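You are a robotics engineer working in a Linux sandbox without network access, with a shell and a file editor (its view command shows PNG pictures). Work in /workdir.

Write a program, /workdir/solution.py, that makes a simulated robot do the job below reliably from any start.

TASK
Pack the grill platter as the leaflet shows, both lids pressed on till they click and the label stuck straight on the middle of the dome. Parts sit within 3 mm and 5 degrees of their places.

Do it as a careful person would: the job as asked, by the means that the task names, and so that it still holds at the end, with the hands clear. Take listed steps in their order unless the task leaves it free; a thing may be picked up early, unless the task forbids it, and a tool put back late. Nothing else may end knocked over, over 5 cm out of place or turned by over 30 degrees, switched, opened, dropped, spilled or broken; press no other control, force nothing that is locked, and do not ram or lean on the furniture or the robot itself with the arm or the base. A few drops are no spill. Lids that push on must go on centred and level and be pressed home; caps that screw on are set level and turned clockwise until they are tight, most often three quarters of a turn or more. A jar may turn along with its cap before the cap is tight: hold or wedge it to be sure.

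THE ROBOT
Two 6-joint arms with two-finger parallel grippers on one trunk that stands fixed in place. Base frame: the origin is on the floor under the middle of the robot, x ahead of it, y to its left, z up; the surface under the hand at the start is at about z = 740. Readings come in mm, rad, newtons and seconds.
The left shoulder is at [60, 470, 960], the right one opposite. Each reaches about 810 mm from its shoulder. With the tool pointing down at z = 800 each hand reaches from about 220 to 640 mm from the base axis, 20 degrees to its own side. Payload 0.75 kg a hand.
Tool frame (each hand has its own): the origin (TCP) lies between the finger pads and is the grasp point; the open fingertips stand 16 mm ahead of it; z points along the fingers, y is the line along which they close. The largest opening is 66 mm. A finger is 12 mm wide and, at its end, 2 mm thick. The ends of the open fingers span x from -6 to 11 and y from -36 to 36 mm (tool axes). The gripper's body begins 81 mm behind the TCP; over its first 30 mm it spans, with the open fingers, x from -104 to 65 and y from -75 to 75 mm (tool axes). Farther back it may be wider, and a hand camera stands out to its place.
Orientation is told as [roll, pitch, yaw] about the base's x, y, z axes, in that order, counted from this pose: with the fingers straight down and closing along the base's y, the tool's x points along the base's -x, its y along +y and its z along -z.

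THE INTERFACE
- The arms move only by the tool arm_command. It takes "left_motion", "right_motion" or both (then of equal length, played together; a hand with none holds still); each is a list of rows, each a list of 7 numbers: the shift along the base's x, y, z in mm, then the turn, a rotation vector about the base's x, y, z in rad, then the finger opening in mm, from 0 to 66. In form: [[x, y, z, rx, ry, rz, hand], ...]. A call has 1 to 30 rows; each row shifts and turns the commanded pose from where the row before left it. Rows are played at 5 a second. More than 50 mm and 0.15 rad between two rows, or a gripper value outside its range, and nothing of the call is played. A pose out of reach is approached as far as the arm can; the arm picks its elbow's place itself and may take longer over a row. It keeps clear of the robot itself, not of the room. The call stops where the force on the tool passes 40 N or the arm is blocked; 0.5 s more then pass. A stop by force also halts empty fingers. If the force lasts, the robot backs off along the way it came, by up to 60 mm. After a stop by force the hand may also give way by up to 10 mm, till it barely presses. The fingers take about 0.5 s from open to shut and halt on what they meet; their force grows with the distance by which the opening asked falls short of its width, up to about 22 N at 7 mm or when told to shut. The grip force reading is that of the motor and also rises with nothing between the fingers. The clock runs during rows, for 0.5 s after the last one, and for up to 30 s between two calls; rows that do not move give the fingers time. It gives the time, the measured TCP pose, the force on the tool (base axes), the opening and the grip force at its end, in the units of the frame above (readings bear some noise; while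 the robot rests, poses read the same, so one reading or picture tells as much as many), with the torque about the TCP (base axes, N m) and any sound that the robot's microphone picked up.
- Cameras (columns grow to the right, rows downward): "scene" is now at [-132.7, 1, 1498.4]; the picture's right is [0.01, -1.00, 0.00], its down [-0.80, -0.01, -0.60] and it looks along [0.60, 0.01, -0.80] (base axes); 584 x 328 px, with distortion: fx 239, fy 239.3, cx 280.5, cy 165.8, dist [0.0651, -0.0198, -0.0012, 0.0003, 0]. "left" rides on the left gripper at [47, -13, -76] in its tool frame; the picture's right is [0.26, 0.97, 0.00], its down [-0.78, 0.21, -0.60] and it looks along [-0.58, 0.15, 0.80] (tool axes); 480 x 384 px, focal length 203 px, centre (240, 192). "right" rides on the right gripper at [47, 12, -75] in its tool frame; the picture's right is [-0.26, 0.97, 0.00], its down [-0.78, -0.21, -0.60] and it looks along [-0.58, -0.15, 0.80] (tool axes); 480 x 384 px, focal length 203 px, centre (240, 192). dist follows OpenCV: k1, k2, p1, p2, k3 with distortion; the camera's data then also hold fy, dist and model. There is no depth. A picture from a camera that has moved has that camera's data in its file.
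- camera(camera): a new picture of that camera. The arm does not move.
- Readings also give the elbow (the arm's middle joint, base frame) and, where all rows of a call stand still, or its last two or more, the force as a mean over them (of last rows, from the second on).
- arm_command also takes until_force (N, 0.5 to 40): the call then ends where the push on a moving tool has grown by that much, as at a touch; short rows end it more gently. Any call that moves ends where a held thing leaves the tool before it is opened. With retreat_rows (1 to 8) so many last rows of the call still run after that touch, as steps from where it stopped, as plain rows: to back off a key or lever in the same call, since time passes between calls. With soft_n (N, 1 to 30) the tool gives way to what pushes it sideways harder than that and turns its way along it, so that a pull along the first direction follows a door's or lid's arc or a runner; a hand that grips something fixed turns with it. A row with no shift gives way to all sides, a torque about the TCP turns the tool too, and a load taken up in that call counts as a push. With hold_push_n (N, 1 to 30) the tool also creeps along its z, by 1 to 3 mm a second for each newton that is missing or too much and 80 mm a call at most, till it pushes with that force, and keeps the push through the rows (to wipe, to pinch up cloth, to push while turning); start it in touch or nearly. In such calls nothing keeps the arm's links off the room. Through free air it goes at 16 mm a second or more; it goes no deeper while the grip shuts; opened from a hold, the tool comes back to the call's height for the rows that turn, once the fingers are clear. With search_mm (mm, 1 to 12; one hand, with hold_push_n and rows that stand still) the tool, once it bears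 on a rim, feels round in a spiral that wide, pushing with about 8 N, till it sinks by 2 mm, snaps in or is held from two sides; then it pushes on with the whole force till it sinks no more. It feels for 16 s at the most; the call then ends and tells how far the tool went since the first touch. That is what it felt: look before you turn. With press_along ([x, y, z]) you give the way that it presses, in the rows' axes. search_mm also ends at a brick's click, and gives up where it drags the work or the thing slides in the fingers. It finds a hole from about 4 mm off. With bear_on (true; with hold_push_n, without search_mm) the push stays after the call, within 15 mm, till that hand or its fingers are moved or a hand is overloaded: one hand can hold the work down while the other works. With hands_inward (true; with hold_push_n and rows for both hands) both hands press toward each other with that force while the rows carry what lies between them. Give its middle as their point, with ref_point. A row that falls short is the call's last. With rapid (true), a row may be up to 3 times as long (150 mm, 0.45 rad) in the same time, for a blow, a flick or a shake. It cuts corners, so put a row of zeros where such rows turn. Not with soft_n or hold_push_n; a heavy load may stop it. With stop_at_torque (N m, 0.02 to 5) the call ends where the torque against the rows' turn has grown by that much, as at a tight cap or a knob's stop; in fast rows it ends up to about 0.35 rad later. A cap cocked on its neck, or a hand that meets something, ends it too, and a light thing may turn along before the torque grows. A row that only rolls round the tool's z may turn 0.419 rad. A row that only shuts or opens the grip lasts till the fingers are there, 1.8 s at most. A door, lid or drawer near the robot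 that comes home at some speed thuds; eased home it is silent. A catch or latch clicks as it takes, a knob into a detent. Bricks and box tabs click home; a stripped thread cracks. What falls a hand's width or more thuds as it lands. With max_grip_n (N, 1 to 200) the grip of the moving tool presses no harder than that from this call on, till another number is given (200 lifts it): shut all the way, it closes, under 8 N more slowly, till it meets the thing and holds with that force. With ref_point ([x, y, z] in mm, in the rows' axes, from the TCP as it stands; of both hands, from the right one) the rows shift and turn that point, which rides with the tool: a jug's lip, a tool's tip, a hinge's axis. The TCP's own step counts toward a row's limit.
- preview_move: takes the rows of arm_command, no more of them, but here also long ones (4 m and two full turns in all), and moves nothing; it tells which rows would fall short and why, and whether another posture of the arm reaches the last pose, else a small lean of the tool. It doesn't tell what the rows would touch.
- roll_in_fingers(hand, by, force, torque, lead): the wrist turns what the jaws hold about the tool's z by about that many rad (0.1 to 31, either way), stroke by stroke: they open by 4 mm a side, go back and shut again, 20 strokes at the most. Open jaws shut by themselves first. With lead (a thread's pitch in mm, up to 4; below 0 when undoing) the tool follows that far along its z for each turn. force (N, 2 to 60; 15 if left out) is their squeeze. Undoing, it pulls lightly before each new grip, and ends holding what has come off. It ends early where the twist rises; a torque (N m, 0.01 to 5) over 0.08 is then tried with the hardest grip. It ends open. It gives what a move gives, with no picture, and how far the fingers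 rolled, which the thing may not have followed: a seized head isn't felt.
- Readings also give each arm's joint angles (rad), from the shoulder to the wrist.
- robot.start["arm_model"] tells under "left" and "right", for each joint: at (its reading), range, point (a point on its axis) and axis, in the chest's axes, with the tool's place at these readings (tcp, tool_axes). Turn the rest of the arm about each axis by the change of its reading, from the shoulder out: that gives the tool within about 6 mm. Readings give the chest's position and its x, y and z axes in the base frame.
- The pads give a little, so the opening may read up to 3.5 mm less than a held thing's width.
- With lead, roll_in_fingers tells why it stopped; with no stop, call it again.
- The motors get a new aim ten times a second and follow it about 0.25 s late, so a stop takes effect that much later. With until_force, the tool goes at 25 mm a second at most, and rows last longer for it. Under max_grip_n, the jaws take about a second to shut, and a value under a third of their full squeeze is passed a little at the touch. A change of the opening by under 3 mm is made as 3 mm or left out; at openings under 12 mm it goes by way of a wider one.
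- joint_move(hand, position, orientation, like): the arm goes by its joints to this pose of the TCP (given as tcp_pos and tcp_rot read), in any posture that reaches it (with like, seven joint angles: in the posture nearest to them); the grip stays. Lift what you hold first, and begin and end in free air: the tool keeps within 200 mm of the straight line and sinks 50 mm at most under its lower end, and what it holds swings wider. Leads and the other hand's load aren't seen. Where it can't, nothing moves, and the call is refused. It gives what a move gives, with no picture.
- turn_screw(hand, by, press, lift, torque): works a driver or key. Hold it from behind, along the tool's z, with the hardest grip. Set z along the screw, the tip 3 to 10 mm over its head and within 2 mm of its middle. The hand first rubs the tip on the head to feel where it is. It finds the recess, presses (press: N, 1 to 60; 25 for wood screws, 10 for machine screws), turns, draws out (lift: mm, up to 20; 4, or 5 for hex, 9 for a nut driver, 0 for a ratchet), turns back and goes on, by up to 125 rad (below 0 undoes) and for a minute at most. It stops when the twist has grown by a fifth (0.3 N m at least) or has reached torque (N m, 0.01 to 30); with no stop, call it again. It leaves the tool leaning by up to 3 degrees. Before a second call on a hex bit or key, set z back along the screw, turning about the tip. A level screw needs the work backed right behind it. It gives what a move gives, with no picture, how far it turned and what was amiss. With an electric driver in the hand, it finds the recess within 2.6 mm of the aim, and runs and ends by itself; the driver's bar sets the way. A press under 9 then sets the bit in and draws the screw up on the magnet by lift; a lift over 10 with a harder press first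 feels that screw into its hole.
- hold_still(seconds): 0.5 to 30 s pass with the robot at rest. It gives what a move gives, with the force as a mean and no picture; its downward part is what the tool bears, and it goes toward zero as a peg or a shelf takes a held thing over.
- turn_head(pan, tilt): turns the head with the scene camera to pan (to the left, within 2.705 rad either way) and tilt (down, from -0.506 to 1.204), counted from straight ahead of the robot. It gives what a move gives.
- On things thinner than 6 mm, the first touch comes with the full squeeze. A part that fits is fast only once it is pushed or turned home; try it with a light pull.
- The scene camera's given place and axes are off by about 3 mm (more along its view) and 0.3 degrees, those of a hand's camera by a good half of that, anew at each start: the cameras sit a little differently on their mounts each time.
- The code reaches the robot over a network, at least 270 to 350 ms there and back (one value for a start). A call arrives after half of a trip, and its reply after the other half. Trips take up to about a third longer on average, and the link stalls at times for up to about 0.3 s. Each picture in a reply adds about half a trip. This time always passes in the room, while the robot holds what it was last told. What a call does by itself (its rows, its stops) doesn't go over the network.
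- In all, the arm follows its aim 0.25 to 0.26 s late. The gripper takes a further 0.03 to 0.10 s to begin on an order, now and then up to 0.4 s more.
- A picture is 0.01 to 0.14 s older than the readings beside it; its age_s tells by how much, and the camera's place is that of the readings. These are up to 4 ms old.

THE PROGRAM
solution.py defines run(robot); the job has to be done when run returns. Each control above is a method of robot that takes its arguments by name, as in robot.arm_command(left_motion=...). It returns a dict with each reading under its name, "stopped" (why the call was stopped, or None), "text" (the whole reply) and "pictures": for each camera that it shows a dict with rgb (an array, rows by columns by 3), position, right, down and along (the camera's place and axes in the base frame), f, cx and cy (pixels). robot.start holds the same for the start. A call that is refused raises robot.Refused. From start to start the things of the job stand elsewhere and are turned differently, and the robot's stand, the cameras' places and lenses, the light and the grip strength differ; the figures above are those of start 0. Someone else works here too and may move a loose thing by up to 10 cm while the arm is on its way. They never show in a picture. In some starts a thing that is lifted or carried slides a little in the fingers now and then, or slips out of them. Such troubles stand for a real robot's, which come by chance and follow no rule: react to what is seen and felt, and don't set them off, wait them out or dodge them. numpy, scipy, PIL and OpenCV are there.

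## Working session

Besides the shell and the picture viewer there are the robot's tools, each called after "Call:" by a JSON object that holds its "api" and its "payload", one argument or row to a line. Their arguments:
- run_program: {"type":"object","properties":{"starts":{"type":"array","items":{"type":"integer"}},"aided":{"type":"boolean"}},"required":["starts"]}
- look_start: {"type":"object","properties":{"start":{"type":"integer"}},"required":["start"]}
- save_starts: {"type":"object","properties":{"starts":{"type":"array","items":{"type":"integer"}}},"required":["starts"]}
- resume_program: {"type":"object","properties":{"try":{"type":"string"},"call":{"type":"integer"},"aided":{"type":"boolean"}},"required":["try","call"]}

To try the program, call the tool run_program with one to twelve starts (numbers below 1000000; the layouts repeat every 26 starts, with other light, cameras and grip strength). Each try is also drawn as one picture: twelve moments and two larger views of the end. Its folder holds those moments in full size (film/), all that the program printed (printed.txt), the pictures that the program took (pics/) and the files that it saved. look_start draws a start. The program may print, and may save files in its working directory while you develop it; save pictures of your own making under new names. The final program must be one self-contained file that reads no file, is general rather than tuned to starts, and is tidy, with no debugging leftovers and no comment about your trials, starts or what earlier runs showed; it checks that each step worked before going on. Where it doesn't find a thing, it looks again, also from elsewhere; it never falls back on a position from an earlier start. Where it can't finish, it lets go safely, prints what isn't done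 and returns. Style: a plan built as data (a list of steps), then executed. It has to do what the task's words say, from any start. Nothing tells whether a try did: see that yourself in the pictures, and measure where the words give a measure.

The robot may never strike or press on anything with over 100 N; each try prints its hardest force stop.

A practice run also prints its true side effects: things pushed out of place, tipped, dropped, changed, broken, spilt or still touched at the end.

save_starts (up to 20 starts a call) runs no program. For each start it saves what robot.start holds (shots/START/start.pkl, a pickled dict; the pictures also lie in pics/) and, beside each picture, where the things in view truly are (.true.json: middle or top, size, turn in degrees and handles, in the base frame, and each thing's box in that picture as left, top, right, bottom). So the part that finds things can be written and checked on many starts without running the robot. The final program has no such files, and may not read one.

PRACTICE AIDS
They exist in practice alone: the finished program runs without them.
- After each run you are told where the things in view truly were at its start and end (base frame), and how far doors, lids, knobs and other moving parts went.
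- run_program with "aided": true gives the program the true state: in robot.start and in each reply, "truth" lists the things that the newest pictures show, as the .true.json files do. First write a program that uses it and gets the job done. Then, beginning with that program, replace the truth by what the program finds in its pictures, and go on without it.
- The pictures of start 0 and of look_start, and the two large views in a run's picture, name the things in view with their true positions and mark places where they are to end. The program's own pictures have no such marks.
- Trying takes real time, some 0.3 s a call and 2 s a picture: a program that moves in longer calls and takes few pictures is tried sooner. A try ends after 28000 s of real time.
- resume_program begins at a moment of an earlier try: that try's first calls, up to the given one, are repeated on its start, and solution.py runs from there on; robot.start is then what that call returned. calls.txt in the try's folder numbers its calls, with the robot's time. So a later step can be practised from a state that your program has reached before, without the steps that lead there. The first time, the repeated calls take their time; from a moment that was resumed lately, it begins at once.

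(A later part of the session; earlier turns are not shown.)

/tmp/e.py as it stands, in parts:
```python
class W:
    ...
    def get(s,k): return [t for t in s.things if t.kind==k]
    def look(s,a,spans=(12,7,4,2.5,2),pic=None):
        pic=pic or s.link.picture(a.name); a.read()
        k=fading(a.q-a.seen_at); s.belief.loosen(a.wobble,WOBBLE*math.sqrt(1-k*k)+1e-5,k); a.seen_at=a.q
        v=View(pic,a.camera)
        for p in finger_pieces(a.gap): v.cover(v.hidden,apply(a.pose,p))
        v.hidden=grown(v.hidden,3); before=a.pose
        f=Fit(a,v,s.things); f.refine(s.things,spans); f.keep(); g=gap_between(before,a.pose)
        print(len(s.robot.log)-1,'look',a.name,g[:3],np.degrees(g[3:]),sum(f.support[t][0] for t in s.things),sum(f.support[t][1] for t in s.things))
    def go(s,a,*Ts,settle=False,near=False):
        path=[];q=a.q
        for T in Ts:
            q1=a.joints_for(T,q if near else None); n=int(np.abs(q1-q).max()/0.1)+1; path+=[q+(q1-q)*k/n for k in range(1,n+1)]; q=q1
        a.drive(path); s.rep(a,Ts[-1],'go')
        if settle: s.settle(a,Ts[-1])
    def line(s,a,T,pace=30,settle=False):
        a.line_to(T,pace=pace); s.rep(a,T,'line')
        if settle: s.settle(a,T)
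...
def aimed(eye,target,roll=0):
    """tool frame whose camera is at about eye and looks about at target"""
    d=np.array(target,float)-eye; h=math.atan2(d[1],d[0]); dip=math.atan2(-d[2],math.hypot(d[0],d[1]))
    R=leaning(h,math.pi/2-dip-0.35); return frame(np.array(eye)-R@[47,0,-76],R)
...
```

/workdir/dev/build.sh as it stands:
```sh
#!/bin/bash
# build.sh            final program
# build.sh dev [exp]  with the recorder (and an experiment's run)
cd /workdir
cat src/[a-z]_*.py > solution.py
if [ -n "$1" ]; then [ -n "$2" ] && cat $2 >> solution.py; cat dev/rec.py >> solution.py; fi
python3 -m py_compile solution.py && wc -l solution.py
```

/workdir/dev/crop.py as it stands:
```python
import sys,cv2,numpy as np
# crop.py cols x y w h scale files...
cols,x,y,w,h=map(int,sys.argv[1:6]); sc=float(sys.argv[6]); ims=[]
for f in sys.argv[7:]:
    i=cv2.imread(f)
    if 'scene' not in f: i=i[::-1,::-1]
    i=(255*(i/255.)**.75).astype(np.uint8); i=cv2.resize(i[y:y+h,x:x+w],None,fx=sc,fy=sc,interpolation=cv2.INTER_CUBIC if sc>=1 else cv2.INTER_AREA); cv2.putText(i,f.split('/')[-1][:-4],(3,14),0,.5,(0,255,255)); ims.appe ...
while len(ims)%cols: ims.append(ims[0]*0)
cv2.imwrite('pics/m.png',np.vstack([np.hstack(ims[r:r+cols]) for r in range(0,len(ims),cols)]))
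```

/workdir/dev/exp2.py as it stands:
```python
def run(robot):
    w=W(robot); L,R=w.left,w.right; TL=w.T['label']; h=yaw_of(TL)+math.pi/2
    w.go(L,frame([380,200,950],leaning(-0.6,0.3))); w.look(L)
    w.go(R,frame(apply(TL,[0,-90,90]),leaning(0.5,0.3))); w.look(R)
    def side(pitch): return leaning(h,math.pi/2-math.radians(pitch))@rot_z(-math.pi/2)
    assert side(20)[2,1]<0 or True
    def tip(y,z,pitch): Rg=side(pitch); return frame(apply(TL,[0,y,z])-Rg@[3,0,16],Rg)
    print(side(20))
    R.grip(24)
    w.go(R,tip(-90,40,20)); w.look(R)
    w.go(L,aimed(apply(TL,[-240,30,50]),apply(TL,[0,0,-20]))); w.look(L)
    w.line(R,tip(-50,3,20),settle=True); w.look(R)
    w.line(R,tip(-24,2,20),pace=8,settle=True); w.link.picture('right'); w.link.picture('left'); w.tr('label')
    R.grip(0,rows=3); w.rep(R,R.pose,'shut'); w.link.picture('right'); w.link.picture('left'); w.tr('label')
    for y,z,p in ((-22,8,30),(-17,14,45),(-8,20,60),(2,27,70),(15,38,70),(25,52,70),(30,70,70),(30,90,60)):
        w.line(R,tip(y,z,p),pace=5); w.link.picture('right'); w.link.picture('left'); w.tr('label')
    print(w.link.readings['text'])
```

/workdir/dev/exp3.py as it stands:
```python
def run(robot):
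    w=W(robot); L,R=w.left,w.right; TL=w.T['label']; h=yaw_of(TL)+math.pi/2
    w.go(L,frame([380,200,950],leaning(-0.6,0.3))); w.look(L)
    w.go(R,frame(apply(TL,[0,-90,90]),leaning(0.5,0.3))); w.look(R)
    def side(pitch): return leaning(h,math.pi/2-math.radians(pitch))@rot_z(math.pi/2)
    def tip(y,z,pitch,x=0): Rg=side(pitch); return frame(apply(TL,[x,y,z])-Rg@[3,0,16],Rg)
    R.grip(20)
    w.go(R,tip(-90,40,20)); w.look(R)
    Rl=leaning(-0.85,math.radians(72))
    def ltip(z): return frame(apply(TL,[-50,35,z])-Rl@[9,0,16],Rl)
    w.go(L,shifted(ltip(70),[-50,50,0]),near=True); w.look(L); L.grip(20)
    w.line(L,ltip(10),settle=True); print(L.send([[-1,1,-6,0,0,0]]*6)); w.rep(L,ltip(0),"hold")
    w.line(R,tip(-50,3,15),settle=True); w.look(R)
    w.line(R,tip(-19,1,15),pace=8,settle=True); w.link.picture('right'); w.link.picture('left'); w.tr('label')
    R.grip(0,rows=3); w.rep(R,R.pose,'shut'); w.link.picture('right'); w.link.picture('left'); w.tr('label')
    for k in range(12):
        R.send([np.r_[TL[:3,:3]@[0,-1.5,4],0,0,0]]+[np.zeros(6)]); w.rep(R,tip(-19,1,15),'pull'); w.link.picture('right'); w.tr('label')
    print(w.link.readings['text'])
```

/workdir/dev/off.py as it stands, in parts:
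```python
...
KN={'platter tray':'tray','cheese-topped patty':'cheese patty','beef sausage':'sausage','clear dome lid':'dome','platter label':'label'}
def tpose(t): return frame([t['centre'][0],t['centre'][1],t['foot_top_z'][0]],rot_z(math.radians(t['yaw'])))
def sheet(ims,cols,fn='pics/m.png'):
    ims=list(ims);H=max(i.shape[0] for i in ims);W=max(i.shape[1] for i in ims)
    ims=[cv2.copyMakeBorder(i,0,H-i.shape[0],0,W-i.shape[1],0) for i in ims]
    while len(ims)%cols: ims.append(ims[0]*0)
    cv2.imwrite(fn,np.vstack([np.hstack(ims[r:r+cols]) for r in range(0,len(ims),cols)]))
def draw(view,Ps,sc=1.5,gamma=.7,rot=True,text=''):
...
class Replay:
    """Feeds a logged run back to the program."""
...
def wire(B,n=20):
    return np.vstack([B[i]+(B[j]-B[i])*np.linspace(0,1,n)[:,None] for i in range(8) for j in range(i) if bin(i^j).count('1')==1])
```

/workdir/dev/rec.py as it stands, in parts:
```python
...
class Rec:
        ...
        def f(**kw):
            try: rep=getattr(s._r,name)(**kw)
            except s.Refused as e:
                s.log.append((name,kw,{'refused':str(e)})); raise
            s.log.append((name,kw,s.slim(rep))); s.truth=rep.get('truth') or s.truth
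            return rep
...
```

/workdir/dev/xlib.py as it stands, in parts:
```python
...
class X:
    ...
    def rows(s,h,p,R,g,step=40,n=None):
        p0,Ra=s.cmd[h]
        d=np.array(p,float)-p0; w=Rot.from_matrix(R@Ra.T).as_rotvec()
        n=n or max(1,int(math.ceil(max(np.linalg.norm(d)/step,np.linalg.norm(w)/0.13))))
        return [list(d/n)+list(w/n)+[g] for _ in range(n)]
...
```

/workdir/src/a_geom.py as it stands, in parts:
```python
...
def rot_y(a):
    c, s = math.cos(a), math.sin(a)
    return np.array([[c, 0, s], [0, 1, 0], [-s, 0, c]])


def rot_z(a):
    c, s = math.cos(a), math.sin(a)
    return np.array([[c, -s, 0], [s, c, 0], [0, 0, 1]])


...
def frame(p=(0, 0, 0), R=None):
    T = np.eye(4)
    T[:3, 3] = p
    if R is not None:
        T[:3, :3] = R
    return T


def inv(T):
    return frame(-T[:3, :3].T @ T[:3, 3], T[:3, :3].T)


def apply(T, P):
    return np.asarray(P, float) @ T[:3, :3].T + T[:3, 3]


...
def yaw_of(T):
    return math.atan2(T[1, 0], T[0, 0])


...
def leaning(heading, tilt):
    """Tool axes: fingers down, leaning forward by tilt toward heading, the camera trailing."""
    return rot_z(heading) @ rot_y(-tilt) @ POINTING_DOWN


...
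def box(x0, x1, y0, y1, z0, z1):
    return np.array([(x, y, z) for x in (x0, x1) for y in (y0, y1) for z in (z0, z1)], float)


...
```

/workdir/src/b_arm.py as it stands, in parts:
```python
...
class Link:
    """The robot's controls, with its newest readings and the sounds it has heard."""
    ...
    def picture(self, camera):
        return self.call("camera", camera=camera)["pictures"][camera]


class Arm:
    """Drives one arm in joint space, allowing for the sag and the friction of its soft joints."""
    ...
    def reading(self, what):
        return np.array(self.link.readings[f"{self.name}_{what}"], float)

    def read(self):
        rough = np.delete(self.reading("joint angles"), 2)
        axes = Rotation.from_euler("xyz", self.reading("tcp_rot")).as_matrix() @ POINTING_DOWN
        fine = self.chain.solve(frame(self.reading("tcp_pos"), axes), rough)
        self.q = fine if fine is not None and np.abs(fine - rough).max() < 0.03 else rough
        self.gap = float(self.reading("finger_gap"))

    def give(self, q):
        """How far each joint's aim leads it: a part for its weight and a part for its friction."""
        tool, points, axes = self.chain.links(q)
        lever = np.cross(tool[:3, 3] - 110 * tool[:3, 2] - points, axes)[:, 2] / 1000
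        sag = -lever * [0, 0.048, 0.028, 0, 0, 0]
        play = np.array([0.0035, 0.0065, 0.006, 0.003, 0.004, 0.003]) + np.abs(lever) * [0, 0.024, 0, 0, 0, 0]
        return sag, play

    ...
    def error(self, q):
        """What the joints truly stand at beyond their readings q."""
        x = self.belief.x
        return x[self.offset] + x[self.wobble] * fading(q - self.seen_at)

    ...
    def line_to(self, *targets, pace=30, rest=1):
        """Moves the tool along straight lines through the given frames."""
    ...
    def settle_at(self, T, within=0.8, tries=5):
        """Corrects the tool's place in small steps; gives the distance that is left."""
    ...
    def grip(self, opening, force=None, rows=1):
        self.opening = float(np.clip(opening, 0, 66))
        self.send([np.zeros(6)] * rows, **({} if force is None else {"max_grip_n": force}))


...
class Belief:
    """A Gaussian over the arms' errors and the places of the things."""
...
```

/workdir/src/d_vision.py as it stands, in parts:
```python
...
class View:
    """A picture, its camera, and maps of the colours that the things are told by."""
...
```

```bash
cd /workdir && for D in $(ls -d runs/* | tail -2); do grep -v "look\| line \| go " $D/printed.txt | head -40; done
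```

```text
11 out shut F [  7.4  -9.1   2.2] tip [  1.0 -20.4  -5.5] label ([666.0, -174.0, 818.0], -103.0, 0, [815.0, 822.0]) rel [ -0.1 -48.3  78.0]
13 out(0, -45, 1, 15) F [ -8.4  14.2  -8.1] tip [ 10.4 -37.7  -5.4] label ([649.0, -177.0, 818.0], -99.0, 0, [815.0, 822.0]) rel [  0.4 -47.5  78.0]
15 out(0, -19, 1, 15) F [  9.6 -14.8   1.5] tip [ -6.2 -31.3  -5.1] label ([658.0, -165.0, 818.0], -104.0, 0, [815.0, 822.0]) rel [ -0.5 -47.5  78.0]
17 open F [  4.0  -3.7   1.5] tip [ -5.1 -25.6  -0.4] label ([658.0, -165.0, 816.0], -104.0, 0, [815.0, 816.0]) rel [ -0.5 -47.5  76.0]
26 down shut F [ -0.2   1.2  -3.0] tip [ -0.5 -18.3   2.8] label ([658.0, -165.0, 815.0], -104.0, 0, [815.0, 816.0]) rel [ -0.5 -47.5  75.0]
28 down(0, -22, -25, 15) F [  5.8  -3.4   3.0] tip [  0.0 -23.4 -26.3] label ([658.0, -165.0, 806.0], -104.0, 0, [795.0, 816.0]) rel [ -0.5 -47.5  66.0]
FREE
16 out shut F [ -3.7   8.7   0.1] tip [ -0.2 -19.9   3.3] label ([645.0, -177.0, 818.0], -83.0, 0, [815.0, 821.0]) rel [  0.1 -48.4  78.0]
18 out(0, -45, 1, 15) F [ -4.7  17.0   0.4] tip [  4.5 -42.2   3.4] label ([624.0, -183.0, 818.0], -81.0, 0, [815.0, 821.0]) rel [  0.5 -47.7  78.0]
20 out(0, -19, 1, 15) F [  6.5 -23.6   9.7] tip [ -7.0 -23.1   2.8] label ([639.0, -172.0, 818.0], -84.0, 0, [815.0, 821.0]) rel [  0.1 -47.3  78.0]
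22 open F [  2.0  -4.2   2.8] tip [ -3.5 -19.7   0.5] label ([639.0, -172.0, 815.0], -84.0, 0, [815.0, 816.0]) rel [ -0.0 -48.3  75.0]
31 down shut F [  0.0  -0.5  -2.3] tip [ -0.4 -19.6   4.1] label ([639.0, -172.0, 818.0], -84.0, 0, [815.0, 821.0]) rel [ -0.0 -48.3  78.0]
33 down(0, -22, -25, 15) F [ 10.1 -23.4  23.1] tip [ -2.9 -15.3   3.3] label ([642.0, -169.0, 817.0], -85.0, 0, [815.0, 820.0]) rel [ -0.1 -47.2  77.0]
35 down(0, -19, 1, 15) F [ -9.3  14.9  -2.2] tip [ -3.2 -16.6   4.3] label ([641.0, -169.0, 818.0], -85.0, 0, [815.0, 821.0]) rel [ -0.2 -48.2  78.0]
37 open F [ -1.8   2.4  -0.7] tip [  1.9 -18.1   1.0] label ([640.0, -170.0, 815.0], -85.0, 0, [815.0, 816.0]) rel [ -0.2 -48.2  75.0]
44 roll shut F [  6.3 -13.4   8.7] tip [ -1.4 -18.8   3.0] label ([640.0, -170.0, 818.0], -85.0, 0, [815.0, 821.0]) rel [ -0.2 -48.2  78.0]
46 roll(0, -19, 1, 15, (0, 25, 0)) F [  0.2  -1.6   6.3] tip [ -1.3 -18.5   2.7] label ([640.0, -170.0, 818.0], -85.0, 0, [815.0, 820.0]) rel [ -0.2 -48.2  78.0]
49 roll(0, -19, 1, 15, (0, -25, 0)) F [  1.8  -1.5   4.0] tip [ -0.8 -18.0   3.6] label ([640.0, -170.0, 818.0], -85.0, 0, [815.0, 821.0]) rel [ -0.2 -48.2  78.0]
51 roll(0, -19, 1, 15) F [ -4.2   3.9  -2.5] tip [ -0.8 -18.6   3.2] label ([640.0, -170.0, 818.0], -85.0, 0, [815.0, 821.0]) rel [ -0.2 -48.2  78.0]
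53 open F [ -0.9   0.2  -3.0] tip [  0.9 -17.9   5.6] label ([640.0, -170.0, 815.0], -84.0, 0, [815.0, 816.0]) rel [ -0.9 -47.2  75.0]
61 side shut F [ -2.5   0.5  -0.7] tip [  0.5 -18.2   3.6] label ([640.0, -170.0, 818.0], -84.0, 0, [815.0, 821.0]) rel [ -0.9 -47.2  78.0]
63 side(20, -19, 1, 15) F [-10.8  10.1  -0.2] tip [  5.8 -23.0   3.7] label ([636.0, -175.0, 818.0], -82.0, 0, [815.0, 821.0]) rel [  0.4 -47.5  78.0]
65 side(0, -19, 1, 15) F [  7.2 -20.3  11.0] tip [  5.3 -21.1   3.4] label ([636.0, -174.0, 818.0], -82.0, 0, [815.0, 821.0]) rel [ -0.7 -48.4  78.0]
67 open F [  1.1  -4.8   2.1] tip [  8.3 -18.5  -0.4] label ([637.0, -174.0, 815.0], -82.0, 0, [815.0, 816.0]) rel [ -0.6 -47.4  75.0]
74 corner shut F [  6.0 -19.4   9.9] tip [ 32.1 -18.7   3.6] label ([637.0, -174.0, 818.0], -82.0, 0, [815.0, 821.0]) rel [ -0.6 -47.4  78.0]
76 corner(32, -19, 10, 30) F [ -2.6   4.5  -6.9] tip [ 31.2 -19.8   6.2] label ([637.0, -174.0, 821.0], -82.0, 0, [815.0, 827.0]) rel [ -0.6 -47.4  81.0]
Traceback (most recent call last):
<run_path>.Trouble: the right arm was stopped: out of reach
```

```bash
cd /workdir && cat > dev/exp5.py <<'EOF'
def run(robot):
    w=W(robot); L,R=w.left,w.right; TL=w.T['label']; h=yaw_of(TL)+math.pi/2
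    w.go(R,frame(apply(TL,[0,-110,90]),leaning(0.5,0.5))); w.look(R)
    w.go(L,aimed(apply(TL,[-240,-30,80]),apply(TL,[0,0,-20])),near=True); w.look(L)
    def state(tag):
        w.link.picture('left'); w.link.picture('right'); t={KN.get(t['name'],t['name']):t for t in robot.truth}; l,f=t.get('label'),t.get('label feeder')
        rel=apply(inv(tpose(f)),l['centre']) if f and l else None
        print(len(robot.log)-1,tag,'F',R.reading('contact_force')@TL[:3,:3],'tip',apply(inv(TL)@R.pose,[3,0,16]),'label',l and (l['centre'],l['yaw'],l['tilt'],l['foot_top_z']),'rel',rel,f and f['tilt'])
    def side(pitch): return TL[:3,:3]@leaning(math.pi/2,math.pi/2-math.radians(pitch))@rot_z(math.pi/2)
    def tip(x,y,z,pitch): Rg=side(pitch); return frame(apply(TL,[x,y,z])-Rg@[3,0,16],Rg)
    R.grip(20)
    w.go(R,tip(32,-80,30,20)); w.look(R)
    w.line(R,tip(32,-55,3,20)); w.look(R)
    G=tip(32,-22,3,20); R.line_to(G,pace=8); R.settle_at(G,1.2); R.grip(0,rows=3); state('shut')
    G=R.pose
    for a,up in ((10,2),(20,4),(35,6),(50,10),(60,16),(60,26),(60,40),(50,60)):
        H=TL@frame([14.2,0,up])@frame(R=rot_y(-math.radians(a)))@frame([-14.2,0,0])@inv(TL)
        R.line_to(H@G,pace=8); state(str(a))
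EOF
cat dev/w0.py dev/exp5.py > /tmp/e.py && dev/build.sh dev /tmp/e.py
```

```text
792 solution.py
```

Call:
{"api": "run_program", "payload": {
  "starts": [22],
  "aided": true
}}

```text
start 22: the program ran to its end; ended at 55 s after 34 calls; force stops 0; side effects: platter label is still touched; picture: runs/015_start22/film.png
truly, at the start (base frame, mm): platter tray middle [493.0, 201.0, 753.0], turned -90.0 degrees; plain patty middle [290.0, -24.0, 757.0], turned -89.0 degrees; cheese-topped patty middle [380.0, -23.0, 758.0], turned -89.0 degrees; plain patty middle [291.0, -109.0, 757.0], turned -89.0 degrees; cheese-topped patty middle [381.0, -108.0, 758.0], turned -89.0 degrees; plain patty middle [292.0, -194.0, 757.0], turned -89.0 degrees; cheese-topped patty middle [382.0, -193.0, 758.0], turned -89.0 degrees; beef sausage middle [283.0, 279.0, 759.0], turned -92.0 degrees; beef sausage middle [277.0, 140.0, 759.0], turned -92.0 degrees; beef sausage middle [333.0, 277.0, 759.0], turned -92.0 degrees; beef sausage middle [327.0, 137.0, 759.0], turned -92.0 degrees; butter cup middle [512.0, -39.0, 756.0], turned -65.0 degrees; platter label middle [583.0, -183.0, 815.0], turned -69.0 degrees; cup lid middle [609.0, -27.0, 745.0], turned -97.0 degrees; clear dome lid middle [459.0, 543.0, 771.0], turned -14.0 degrees; sausage board middle [305.0, 208.0, 744.0], turned -92.0 degrees
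truly, at the end (base frame, mm): platter tray middle [493.0, 201.0, 753.0], turned -90.0 degrees; plain patty middle [290.0, -24.0, 757.0], turned -89.0 degrees; cheese-topped patty middle [380.0, -23.0, 758.0], turned -89.0 degrees; plain patty middle [291.0, -109.0, 757.0], turned -89.0 degrees; cheese-topped patty middle [381.0, -108.0, 758.0], turned -89.0 degrees; plain patty middle [292.0, -194.0, 757.0], turned -89.0 degrees; cheese-topped patty middle [382.0, -193.0, 758.0], turned -89.0 degrees; beef sausage middle [283.0, 279.0, 759.0], turned -92.0 degrees; beef sausage middle [277.0, 140.0, 759.0], turned -92.0 degrees; beef sausage middle [333.0, 277.0, 759.0], turned -92.0 degrees; beef sausage middle [327.0, 137.0, 759.0], turned -92.0 degrees; butter cup middle [512.0, -39.0, 756.0], turned -65.0 degrees; platter label middle [581.0, -177.0, 843.0], turned -71.0 degrees; cup lid middle [609.0, -27.0, 745.0], turned -97.0 degrees; clear dome lid middle [459.0, 543.0, 771.0], turned -14.0 degrees; label feeder middle [628.0, -166.0, 777.0], turned -69.0 degrees
0 look left [  0.9  -4.3   1.8] [ -0.5  -0.8   0.9] 821 901
0 look right [ -4.0   7.2  -0.1] [  2.4   0.3  -4.0] 597 606
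1 go right [ -1.0   0.8   4.0] [  0.4  -0.1   0.2] F [  5.8   3.7  -1.4] gap 65.9
2 look right [  1.2  -3.7  -0.4] [ -0.2  -0.1  -0.1] 218 244
3 go left [  1.7  -0.5   1.9] [ -0.5   0.2  -0.4] F [ -5.2   4.9   0.4] gap 65.9
4 look left [  0.5   1.8  -0.1] [ -0.0  -0.1   0.3] 206 240
7 go right [ -0.2   0.4   3.6] [  0.3  -0.2  -0.7] F [  1.3   0.9   1.8] gap 19.9
8 look right [  1.5  -3.1   0.1] [ -0.4  -0.3  -0.4] 106 120
9 line right [  2.1  -0.7  -0.3] [  0.2  -0.1   0.1] F [ -2.9  -1.9   3.5] gap 19.9
10 look right [ -0.6   0.3  -0.8] [ -0.1   0.1   0.1] 65 113
15 shut F [  2.2  -6.1   3.2] tip [ 31.4 -21.2   3.0] label ([583.0, -183.0, 819.0], -69.0, 0, [815.0, 824.0]) rel [ -0.3 -48.1  79.0] 0
18 10 F [ -0.8  -0.0  -2.6] tip [ 30.7 -21.1   6.6] label ([583.0, -182.0, 822.0], -69.0, 2, [815.0, 830.0]) rel [ -1.2 -47.7  82.0] 0
21 20 F [  0.9  -0.9  -3.3] tip [ 32.1 -22.2  11.9] label ([584.0, -184.0, 826.0], -70.0, 7, [815.0, 836.0]) rel [  1.0 -47.5  86.0] 0
24 35 F [  1.4  -2.0   3.6] tip [ 28.2 -20.9  20.4] label ([584.0, -181.0, 830.0], -70.0, 14, [815.0, 846.0]) rel [ -1.8 -46.5  90.0] 0
27 50 F [  1.6  -3.1   3.6] tip [ 23.4 -20.7  25.4] label ([583.0, -177.0, 833.0], -70.0, 17, [815.0, 852.0]) rel [ -5.9 -46.0  93.0] 0
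30 60 F [  1.9  -3.7   1.9] tip [ 21.7 -21.3  31.7] label ([582.0, -176.0, 837.0], -70.0, 26, [815.0, 859.0]) rel [ -7.1 -46.5  97.0] 0
33 60 F [ -0.1   4.5  -4.6] tip [ 20.1 -22.5  39.1] label ([581.0, -177.0, 841.0], -71.0, 31, [815.0, 866.0]) rel [ -6.6 -47.8 101.0] 0
Traceback (most recent call last):
  File "solution.py", line 790, in run
    try: _run(r)
         ~~~~^^^
  File "solution.py", line 767, in run
    R.line_to(H@G,pace=8); state(str(a))
    ~~~~~~~~~^^^^^^^^^^^^
  File "solution.py", line 322, in line_to
    self.drive(path, pace * 1.5 if pace < 30 else 45, rest)
    ~~~~~~~~~~^^^^^^^^^^^^^^^^^^^^^^^^^^^^^^^^^^^^^^^^^^^^^
  File "solution.py", line 306, in drive
    raise Trouble(f"the {self.name} arm was stopped: {stop}")
<run_path>.Trouble: the right arm was stopped: out of reach
```

```bash
cd /workdir && D=$(ls -d runs/* | tail -1); python3 dev/crop.py 6 120 130 240 240 1.2 $(ls $D/pics/*_left.png | tail -9) $(ls $D/pics/*_right.png | tail -9)
```

```text
(no output)
```

View /workdir/pics/m.png

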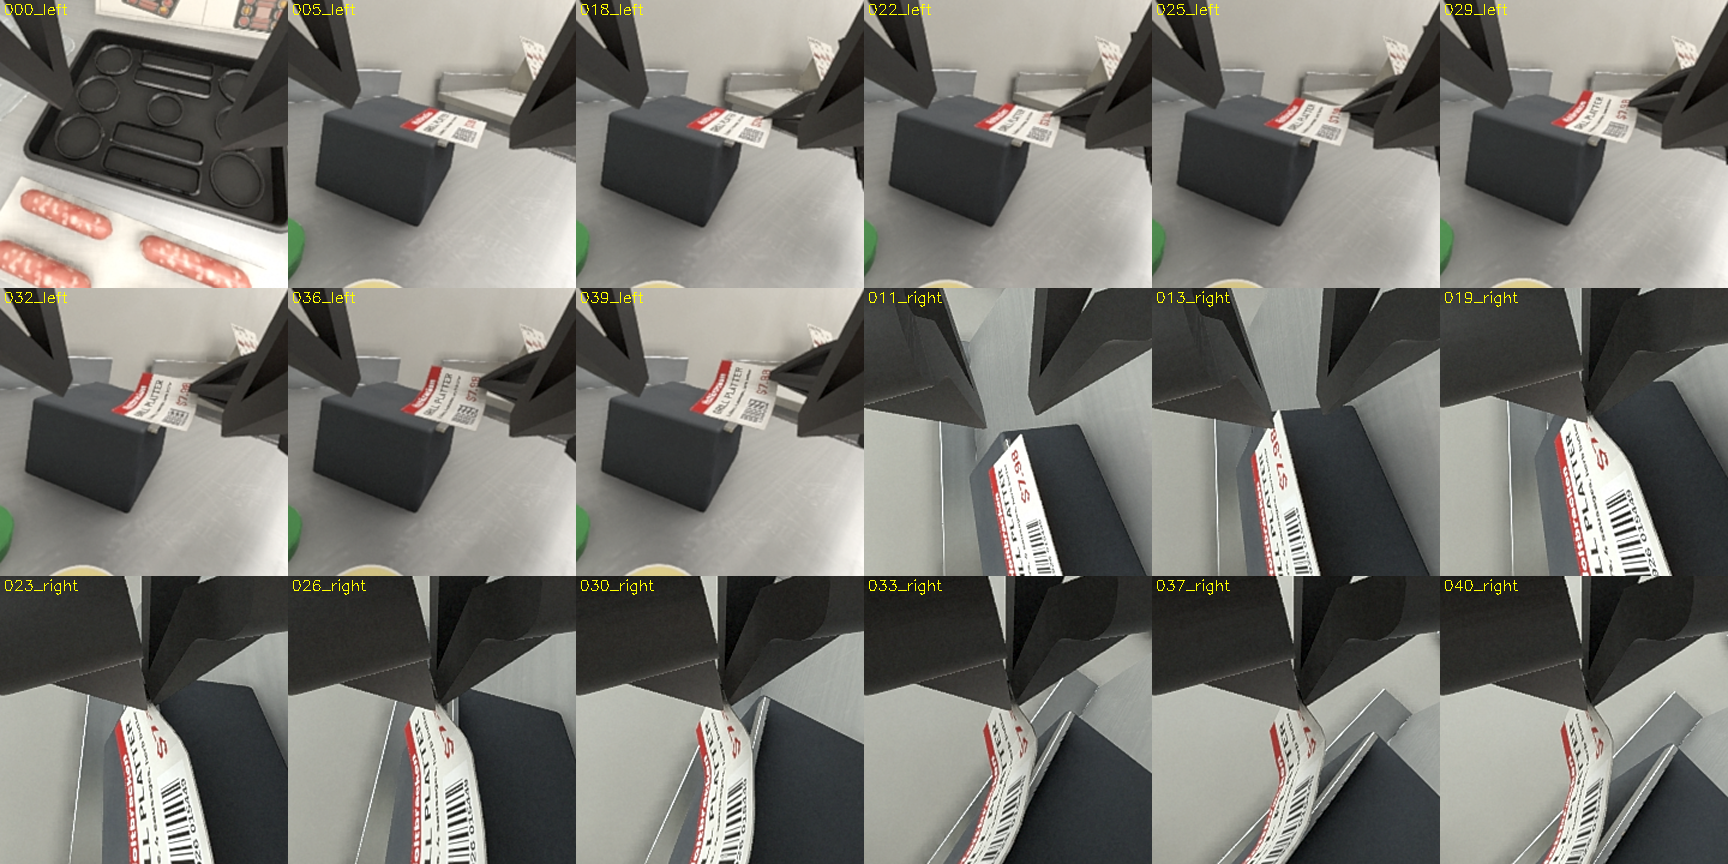

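```bash
cd /workdir
cat > dev/t8.py <<'EOF'
exec(open('dev/off.py').read()); exec(open('dev/w0.py').read()); exec(open(sys.argv[2]).read())
d0=Arm.drive
def drive(s,path,pace=40,rest=1):
    q0=s.q; a0=s.aim; h0=s.heading
    d0(s,path,pace,rest)
    f=lambda v:np.array2string(v*1000,formatter={'float':lambda x:'%5.1f'%x})
    if len(path)==1: print('   want',f(path[-1]-q0),'got',f(s.q-q0),'daim',f(s.aim-a0),'lead',f(s.aim-s.q-s.give(s.q)[0]),'play',f(s.give(s.q)[1])[6:20])
    else: print('   long err',f(path[-1]-s.q),'lead',f(s.aim-s.q-s.give(s.q)[0]))
Arm.drive=drive
try: run(Replay(sys.argv[1],int(sys.argv[3])))
except Replay.End: pass
EOF
python3 dev/t8.py runs/010_start0 dev/exp2.py 23 | grep -v look;  python3 dev/t8.py runs/013_start0 dev/exp3.py 18 | grep -v look | tail -9
```

```text
   long err [ -5.6  -9.1   7.6   8.7  -2.3  -6.0] lead [ -2.1 -15.8   6.0   5.7  -4.0  -3.0]
1 go left [ -0.7   2.0   1.3] [ -0.4   0.1   0.2] F [  4.6  -4.0   0.8] gap 66.0
   long err [ -0.2  -5.4   0.2   9.3   0.6  -9.9] lead [ -3.5  17.2   6.0   6.3  -4.0  -3.0]
3 go right [ -0.7   1.0   2.4] [  0.4  -0.0   0.3] F [  0.6   1.6   3.3] gap 66.0
[[  0.3  -0.3   0.9]
 [ -1.0  -0.1   0.3]
 [ -0.0  -0.9  -0.3]]
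   long err [ -3.7   0.9  -0.9  -8.0  -7.8  12.2] lead [  1.7  15.8   5.6  -3.0   0.7   9.1]
6 go right [  0.3   0.2  -1.3] [  0.4   0.5   0.1] F [  1.6   1.6   1.1] gap 24.1
   long err [  2.7   1.4 -11.4  -2.3  10.5  10.9] lead [ -3.3  21.4 -11.7   3.0   1.3   2.5]
8 go left [ -1.3  -3.0   3.2] [ -0.4   0.3  -0.3] F [ -6.1   4.8   1.4] gap 66.0
   long err [  7.6   3.0  -8.5  17.6   1.0  -5.4] lead [  3.3  18.9 -13.3   5.8  -6.2   0.9]
10 line right [  0.4   2.3   0.5] [  0.2  -0.1  -0.4] F [ -4.0  -3.4   2.0] gap 24.1
   want [  6.8   2.7  -7.7  15.8   0.9  -4.9] got [  8.6   2.8  -6.9  13.6  -0.3  -3.4] daim [ 13.3   2.6  -7.0  20.2   0.0 -10.8] lead [  8.0  18.7 -13.4  12.4  -5.9  -6.4] play   16.4   6.0  
   want [ -0.9   0.2  -1.5   3.6   1.1  -1.8] got [  0.4   0.8  -2.6   1.5  -1.3  -2.5] daim [  0.0   0.0  -1.3   3.2   9.2  -1.7] lead [  7.6  17.9 -12.2  14.1   4.6  -5.7] play   16.4   6.0  
   want [ -1.3  -0.6   0.9   2.2   2.3   0.4] got [ -1.5   0.1  -3.2  12.6   0.5  -7.9] daim [ -8.4   0.0   0.0   1.9   2.3   0.0] lead [  0.7  17.8  -8.9   3.4   6.4   2.2] play   16.4   6.0  
   want [  0.0  -0.7   3.8  -9.1   1.9   7.5] got [ -0.7   4.6  -0.6  -0.4   3.6   3.4] daim [  0.0   0.0  15.9 -15.2   1.8  13.0] lead [  1.3  13.2   7.5 -11.4   4.6  11.8] play   16.4   6.0  
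   want [  0.6  -4.9   4.3  -8.8  -1.4   4.4] got [  0.2  -4.2   1.0 -15.3  -3.5   7.6] daim [  0.0 -37.5   4.2  -7.9  -9.4   4.0] lead [  1.1 -20.0  10.7  -4.0  -1.2   8.2] play   16.4   6.0  
15 settle5 right [ -0.6  -1.4  -0.2] [ -0.1   0.0  -0.2] F [  2.6   2.6  -4.8] gap 24.1
   long err [ -2.4   0.9  -2.6   1.6  -4.8  -1.4] lead [ -2.8  15.3  -6.9  -2.3  -7.5  -0.7]
17 line right [  0.9  -0.6  -0.6] [ -0.0   0.2  -0.1] F [ -3.3  -2.2   1.6] gap 24.1
   want [ -2.1   0.8  -2.3   1.4  -4.3  -1.3] got [ -5.3   1.3  -1.0   4.4  -1.9   0.3] daim [ -2.2   0.0  -2.3   7.4  -4.1  -1.3] lead [  0.3  14.0  -8.3   0.7  -9.7  -2.3] play   17.0   6.0  
   want [  2.6  -0.3  -1.5  -2.6  -2.5  -1.6] got [  5.1   0.8  -2.8 -11.2  -8.1  -0.0] daim [  9.5   0.0  -1.4  -8.5  -2.4  -1.6] lead [  4.6  13.3  -6.9   3.4  -3.9  -3.9] play   17.0   6.0  
   want [ -2.1  -1.0   1.0   7.5   4.8  -1.6] got [ -4.7  -4.7  -0.5  14.2   7.1  -6.7] daim [ -9.1 -34.9  13.0  12.9  12.8  -1.5] lead [  0.2 -16.9   6.7   2.1   1.8   1.2] play   17.0   6.0  
   want [  2.2   3.3   1.5  -5.3  -1.6   4.4] got [  3.1   6.2   1.0 -13.8  -1.1  12.9] daim [  9.1  37.3   1.5 -11.2  -9.6  10.2] lead [  6.2  14.2   7.1   4.7  -6.8  -1.5] play   17.0   6.0  
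   want [ -0.6  -2.3   0.6   7.1  -0.7  -7.2] got [  0.1  -6.7   1.1   4.8  -7.5  -9.1] daim [  0.0 -36.2   0.0  12.5   0.0 -12.8] lead [  6.1 -15.2   6.1  12.4   0.7  -5.2] play   17.0   6.0  
22 settle5 right [  0.5  -1.3  -1.0] [  0.0  -0.1  -0.3] F [  3.5   3.2  -5.1] gap 24.1
12 line left [ -1.7  -2.8   2.0] [ -0.3  -0.0  -0.1] F [ -8.2   8.2   1.7] gap 20.0
   want [  4.1   0.7  -5.3  11.2   0.5  -7.7] got [  6.7   3.8 -11.0   3.3   2.4   0.1] daim [ 10.9   0.0  -5.0   8.9   0.0  -8.0] lead [  4.4  19.0  -5.0  26.6   2.5  -7.9] play   22.1   6.0  
   want [ -1.9  -2.7   4.6   8.2  -1.7  -7.8] got [ -3.9  -1.6   3.4  26.5  -6.6 -28.6] daim [ -8.9 -46.8  16.5   2.7  -9.7  -7.4] lead [ -0.6 -26.2   8.1   2.8  -0.5  13.2] play   22.1   6.0  
   want [  1.6  -1.3   1.5 -15.6   4.3  17.9] got [  1.7  -0.1   2.5 -55.0   9.8  49.7] daim [  8.6  -1.2   1.5 -21.5  12.1  20.6] lead [  6.3 -27.4   7.0  36.2   1.7 -15.8] play   22.1   6.0  
   want [  0.1  -1.2  -0.8  33.9  -4.6 -26.8] got [  0.9  -1.6   2.3  23.9  -8.8 -30.1] daim [  0.0  -1.1   0.0  13.7 -12.4 -27.5] lead [  5.4 -26.9   4.6  26.1  -1.9 -13.2] play   22.1   6.0  
   want [ -0.7   0.3  -2.9  12.4   3.4   0.3] got [  1.8  -0.1 -10.2  34.7  10.2 -29.1] daim [  0.0   0.0 -14.8   6.4  11.3   0.0] lead [  3.6 -26.8   0.0  -2.2  -0.7  16.0] play   22.1   6.0  
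17 settle5 left [  0.5   1.7  -2.2] [ -0.3   0.4   0.2] F [  2.1  -3.3  -2.8] gap 20.0
None
18 hold left [  4.6  -0.7  -7.7] [  1.5   2.0   0.2] F [  3.0  -5.3   0.1] gap 20.0
```

```bash
cd /workdir && cat > dev/t9.py <<'EOF'
exec(open('dev/off.py').read())
r=Replay(sys.argv[1]); link=Link(r); a=Arm(link,sys.argv[2],Belief()); f=lambda v:np.array2string(v*1000,formatter={'float':lambda x:'%5.1f'%x})
prev=None
for i,(n,kw,rep) in enumerate(r.full):
    if 't' in rep and int(sys.argv[3])<=i<=int(sys.argv[4]):
        link.readings=rep; a.read(); raw=np.delete(a.reading('joint angles'),2); rows=np.array(kw.get(sys.argv[2]+'_motion',[[0]*7]))
        if prev is not None: print(i,len(rows),'dt %.1f'%(rep['t']-prev[2]),'raw-fine',f(raw-a.q),'draw',f(raw-prev[0]),'dtcp',a.reading('tcp_pos')-prev[1],'cmd',rows[:,:3].sum(0))
        prev=raw,a.reading('tcp_pos'),rep['t']
print(rep.get('right_tcp_rot'),r.full[10][2]['right_tcp_rot'],r.full[10][2]['right_joint angles'])
EOF
python3 dev/t9.py runs/010_start0 right 9 23
```

```text
11 2 dt 1.2 raw-fine [  1.5   0.4  -0.5   1.4  -0.5  -0.2] draw [  9.0   3.0  -8.0  14.0   0.0  -1.0] dtcp [ -0.5   2.9   0.0] cmd [ -1.6   4.0  -0.0]
12 2 dt 1.3 raw-fine [  1.0   1.5  -1.9   3.9  -1.2  -3.7] draw [  0.0   2.0  -4.0   4.0  -2.0  -6.0] dtcp [  0.4   0.5   0.0] cmd [  1.0  -0.5   2.0]
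13 2 dt 1.2 raw-fine [  0.5   1.4  -0.6   0.3   0.3  -0.9] draw [ -2.0   0.0  -2.0   9.0   2.0  -5.0] dtcp [  1.6  -1.9   0.5] cmd [  2.5  -4.0   0.4]
14 2 dt 1.3 raw-fine [ -0.9  -0.3  -0.1   0.7  -1.3  -0.3] draw [ -2.0   3.0   0.0   0.0   2.0   4.0] dtcp [  0.1  -0.6  -1.5] cmd [ -4.2  -1.2  -3.6]
15 2 dt 1.3 raw-fine [ -1.0  -1.0  -1.1   2.0  -1.8  -0.9] draw [  0.0  -5.0   0.0 -14.0  -4.0   7.0] dtcp [ -0.6   2.7   1.7] cmd [  1.4   3.5  16.3]
17 6 dt 2.7 raw-fine [ -0.5  -0.4   1.7   0.8   0.9  -1.3] draw [-30.0  26.0 -83.0 -13.0 -57.0 -25.0] dtcp [ 23.2   6.7   1.1] cmd [ 25.5   6.0 -11.9]
18 2 dt 1.2 raw-fine [ -0.3   0.4  -1.3   2.4  -1.1  -3.7] draw [ -5.0   2.0  -4.0   6.0  -4.0  -2.0] dtcp [  1.6  -2.9  -0.9] cmd [  1.1  -1.5  -0.3]
19 2 dt 1.3 raw-fine [ -0.4  -0.4  -0.5  -0.4   0.0  -1.6] draw [  5.0   0.0  -2.0 -14.0  -7.0   2.0] dtcp [ -1.7   4.8  -0.7] cmd [ -2.8   6.0   0.3]
20 2 dt 1.3 raw-fine [  1.3   0.3   0.0   2.4  -0.1  -2.0] draw [ -3.0  -4.0   0.0  17.0   7.0  -7.0] dtcp [  2.8  -4.0   3.5] cmd [  3.6  -6.7  16.6]
21 2 dt 1.3 raw-fine [  0.2   0.2   1.0  -0.8  -0.0  -0.9] draw [  2.0   6.0   2.0 -17.0  -1.0  14.0] dtcp [ -2.2   2.8  -3.3] cmd [ -7.1   3.1 -21.7]
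22 2 dt 1.2 raw-fine [  0.1  -0.1  -0.1   1.4  -1.5  -1.8] draw [  0.0  -7.0   0.0   7.0  -9.0 -10.0] dtcp [  0.0  -0.1   1.7] cmd [  3.5   0.9  18.8]
[-0.494, -0.003, 1.813] [-1.284, -0.023, 1.827] [0.735, 0.627, 0.0, 2.143, -2.58, 0.958, 1.389]
```

```bash
cd /workdir && cat > dev/exp6.py <<'EOF'
def run(robot):
    w=W(robot); L,R=w.left,w.right
    w.go(R,frame([380,-150,900],leaning(0.5,0.1))); w.look(R)
    w.go(L,frame([380,200,950],leaning(-0.6,0.3))); w.look(L)
    w.go(L,aimed([330,130,990],[400,-150,990]),near=True); w.look(L)
    out=[]
    for yaw,g in ((0,66),(0,0),(0.78,0),(1.57,0),(1.57,66),(-0.78,0),(-1.57,0),(2.8,0)):
        R.opening=g; w.go(R,frame([380,-150,900],leaning(yaw,0.0))); out.append((w.link.picture('left'),L.camera,R.pose,R.gap,R.q+R.error(R.q)))
    pickle.dump(out,open('hand.pkl','wb'))
EOF
cat dev/w0.py dev/exp6.py > /tmp/e.py && dev/build.sh dev /tmp/e.py
```

```text
783 solution.py
```

Call:
{"api": "run_program", "payload": {
  "starts": [0],
  "aided": true
}}

```text
start 0: the program ran to its end; ended at 45 s after 23 calls; force stops 0; side effects: none; picture: runs/016_start0/film.png
truly, at the start (base frame, mm): platter tray middle [523.0, 217.0, 753.0], turned -88.0 degrees; plain patty middle [299.0, -54.0, 757.0], turned -88.0 degrees; cheese-topped patty middle [389.0, -51.0, 758.0], turned -88.0 degrees; plain patty middle [302.0, -139.0, 757.0], turned -88.0 degrees; cheese-topped patty middle [392.0, -136.0, 758.0], turned -88.0 degrees; plain patty middle [305.0, -224.0, 757.0], turned -88.0 degrees; cheese-topped patty middle [394.0, -221.0, 758.0], turned -88.0 degrees; beef sausage middle [282.0, 247.0, 759.0], turned -94.0 degrees; beef sausage middle [273.0, 107.0, 759.0], turned -94.0 degrees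; beef sausage middle [331.0, 244.0, 759.0], turned -94.0 degrees; beef sausage middle [323.0, 104.0, 759.0], turned -94.0 degrees; butter cup middle [517.0, -30.0, 756.0], turned -73.0 degrees; platter label middle [540.0, -171.0, 815.0], turned -73.0 degrees; cup lid middle [606.0, -3.0, 745.0], turned -76.0 degrees; clear dome lid middle [491.0, 563.0, 771.0], turned 1.0 degrees; sausage board middle [302.0, 176.0, 744.0], turned -94.0 degrees
truly, at the end (base frame, mm): platter tray middle [523.0, 217.0, 753.0], turned -88.0 degrees; plain patty middle [299.0, -54.0, 757.0], turned -88.0 degrees; cheese-topped patty middle [389.0, -51.0, 758.0], turned -88.0 degrees; plain patty middle [302.0, -139.0, 757.0], turned -88.0 degrees; cheese-topped patty middle [392.0, -136.0, 758.0], turned -88.0 degrees; plain patty middle [305.0, -224.0, 757.0], turned -88.0 degrees; cheese-topped patty middle [394.0, -221.0, 758.0], turned -88.0 degrees; beef sausage middle [282.0, 247.0, 759.0], turned -94.0 degrees; beef sausage middle [273.0, 107.0, 759.0], turned -94.0 degrees; beef sausage middle [331.0, 244.0, 759.0], turned -94.0 degrees; beef sausage middle [323.0, 104.0, 759.0], turned -94.0 degrees; butter cup middle [517.0, -30.0, 756.0], turned -73.0 degrees; platter label middle [540.0, -171.0, 815.0], turned -73.0 degrees; cup lid middle [606.0, -3.0, 745.0], turned -76.0 degrees; clear dome lid middle [491.0, 563.0, 771.0], turned 1.0 degrees; patty board middle [347.0, -137.0, 744.0], turned -88.0 degrees
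0 look left [  0.9   0.7   0.3] [ -0.5   0.4  -4.0] 728 818
0 look right [ -1.9   9.8   1.0] [  1.8  -2.4   2.5] 508 513
1 go right [ -2.0   2.8   1.5] [  0.3   0.2   0.3] F [  0.5   0.4   2.6] gap 66.0
2 look right [ -1.7  -2.1  -2.0] [ -0.1  -0.3   0.0] 397 410
3 go left [ -0.2  -0.7   2.0] [ -0.3  -0.2  -0.2] F [  4.2  -3.9  -0.3] gap 66.0
4 look left [ -1.3  -0.9  -0.3] [ -0.2  -0.2  -0.2] 1166 1242
5 go left [ -0.5  -0.5  -0.6] [ -0.1   0.4  -0.2] F [  1.3  -1.0   1.2] gap 66.0
6 look left [ -0.4  -0.0   0.2] [ -0.1   0.2  -0.0] 59 71
7 go right [  2.2  -0.3   1.7] [  0.1  -0.4  -0.3] F [ -4.1  -5.5  -0.9] gap 66.0
9 go right [ -1.7  -1.3  -1.8] [  0.2   0.1   0.2] F [ -1.0  -1.2  -1.6] gap 0.0
11 go right [ -1.0  -0.8  -0.0] [ -0.2   0.1   0.2] F [  4.3   4.0  -0.4] gap 0.0
13 go right [  2.8  -0.4   0.4] [  0.1   0.2  -0.3] F [  4.5   6.3  -0.3] gap 0.0
15 go right [  0.7   1.6  -0.5] [  0.0   0.0   0.1] F [ -4.9  -3.8  -0.6] gap 66.0
17 go right [ -0.5  -2.8   2.1] [ -0.2  -0.9  -0.1] F [ -1.2  -1.4  -0.8] gap 0.0
19 go right [ -1.2  -0.2  -0.9] [ -0.3   0.4  -0.3] F [  5.4   4.3  -0.4] gap 0.0
22 go right [  0.5  -2.1   1.0] [ -0.2   0.3  -0.2] F [  0.5  -0.2   0.4] gap 0.0
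```

```bash
cd /workdir && D=$(ls -d runs/* | tail -1); cp $D/hand.pkl dev/; cat > dev/t10.py <<'EOF'
exec(open('dev/off.py').read())
ims=[]
for pic,cam,T,g,q in pickle.load(open('dev/hand.pkl','rb')):
    v=View(pic,cam); ims.append(draw(v,[(wire(apply(T,box(-104,65,-75,75,-111,-81)),40),(0,255,0)),(apply(T,[[0,0,z] for z in range(-200,17,10)]),(0,0,255))],sc=2,gamma=.55)[140:640,230:710])
sheet(ims,4)
EOF
python3 dev/t10.py
```

```text
(no output)
```

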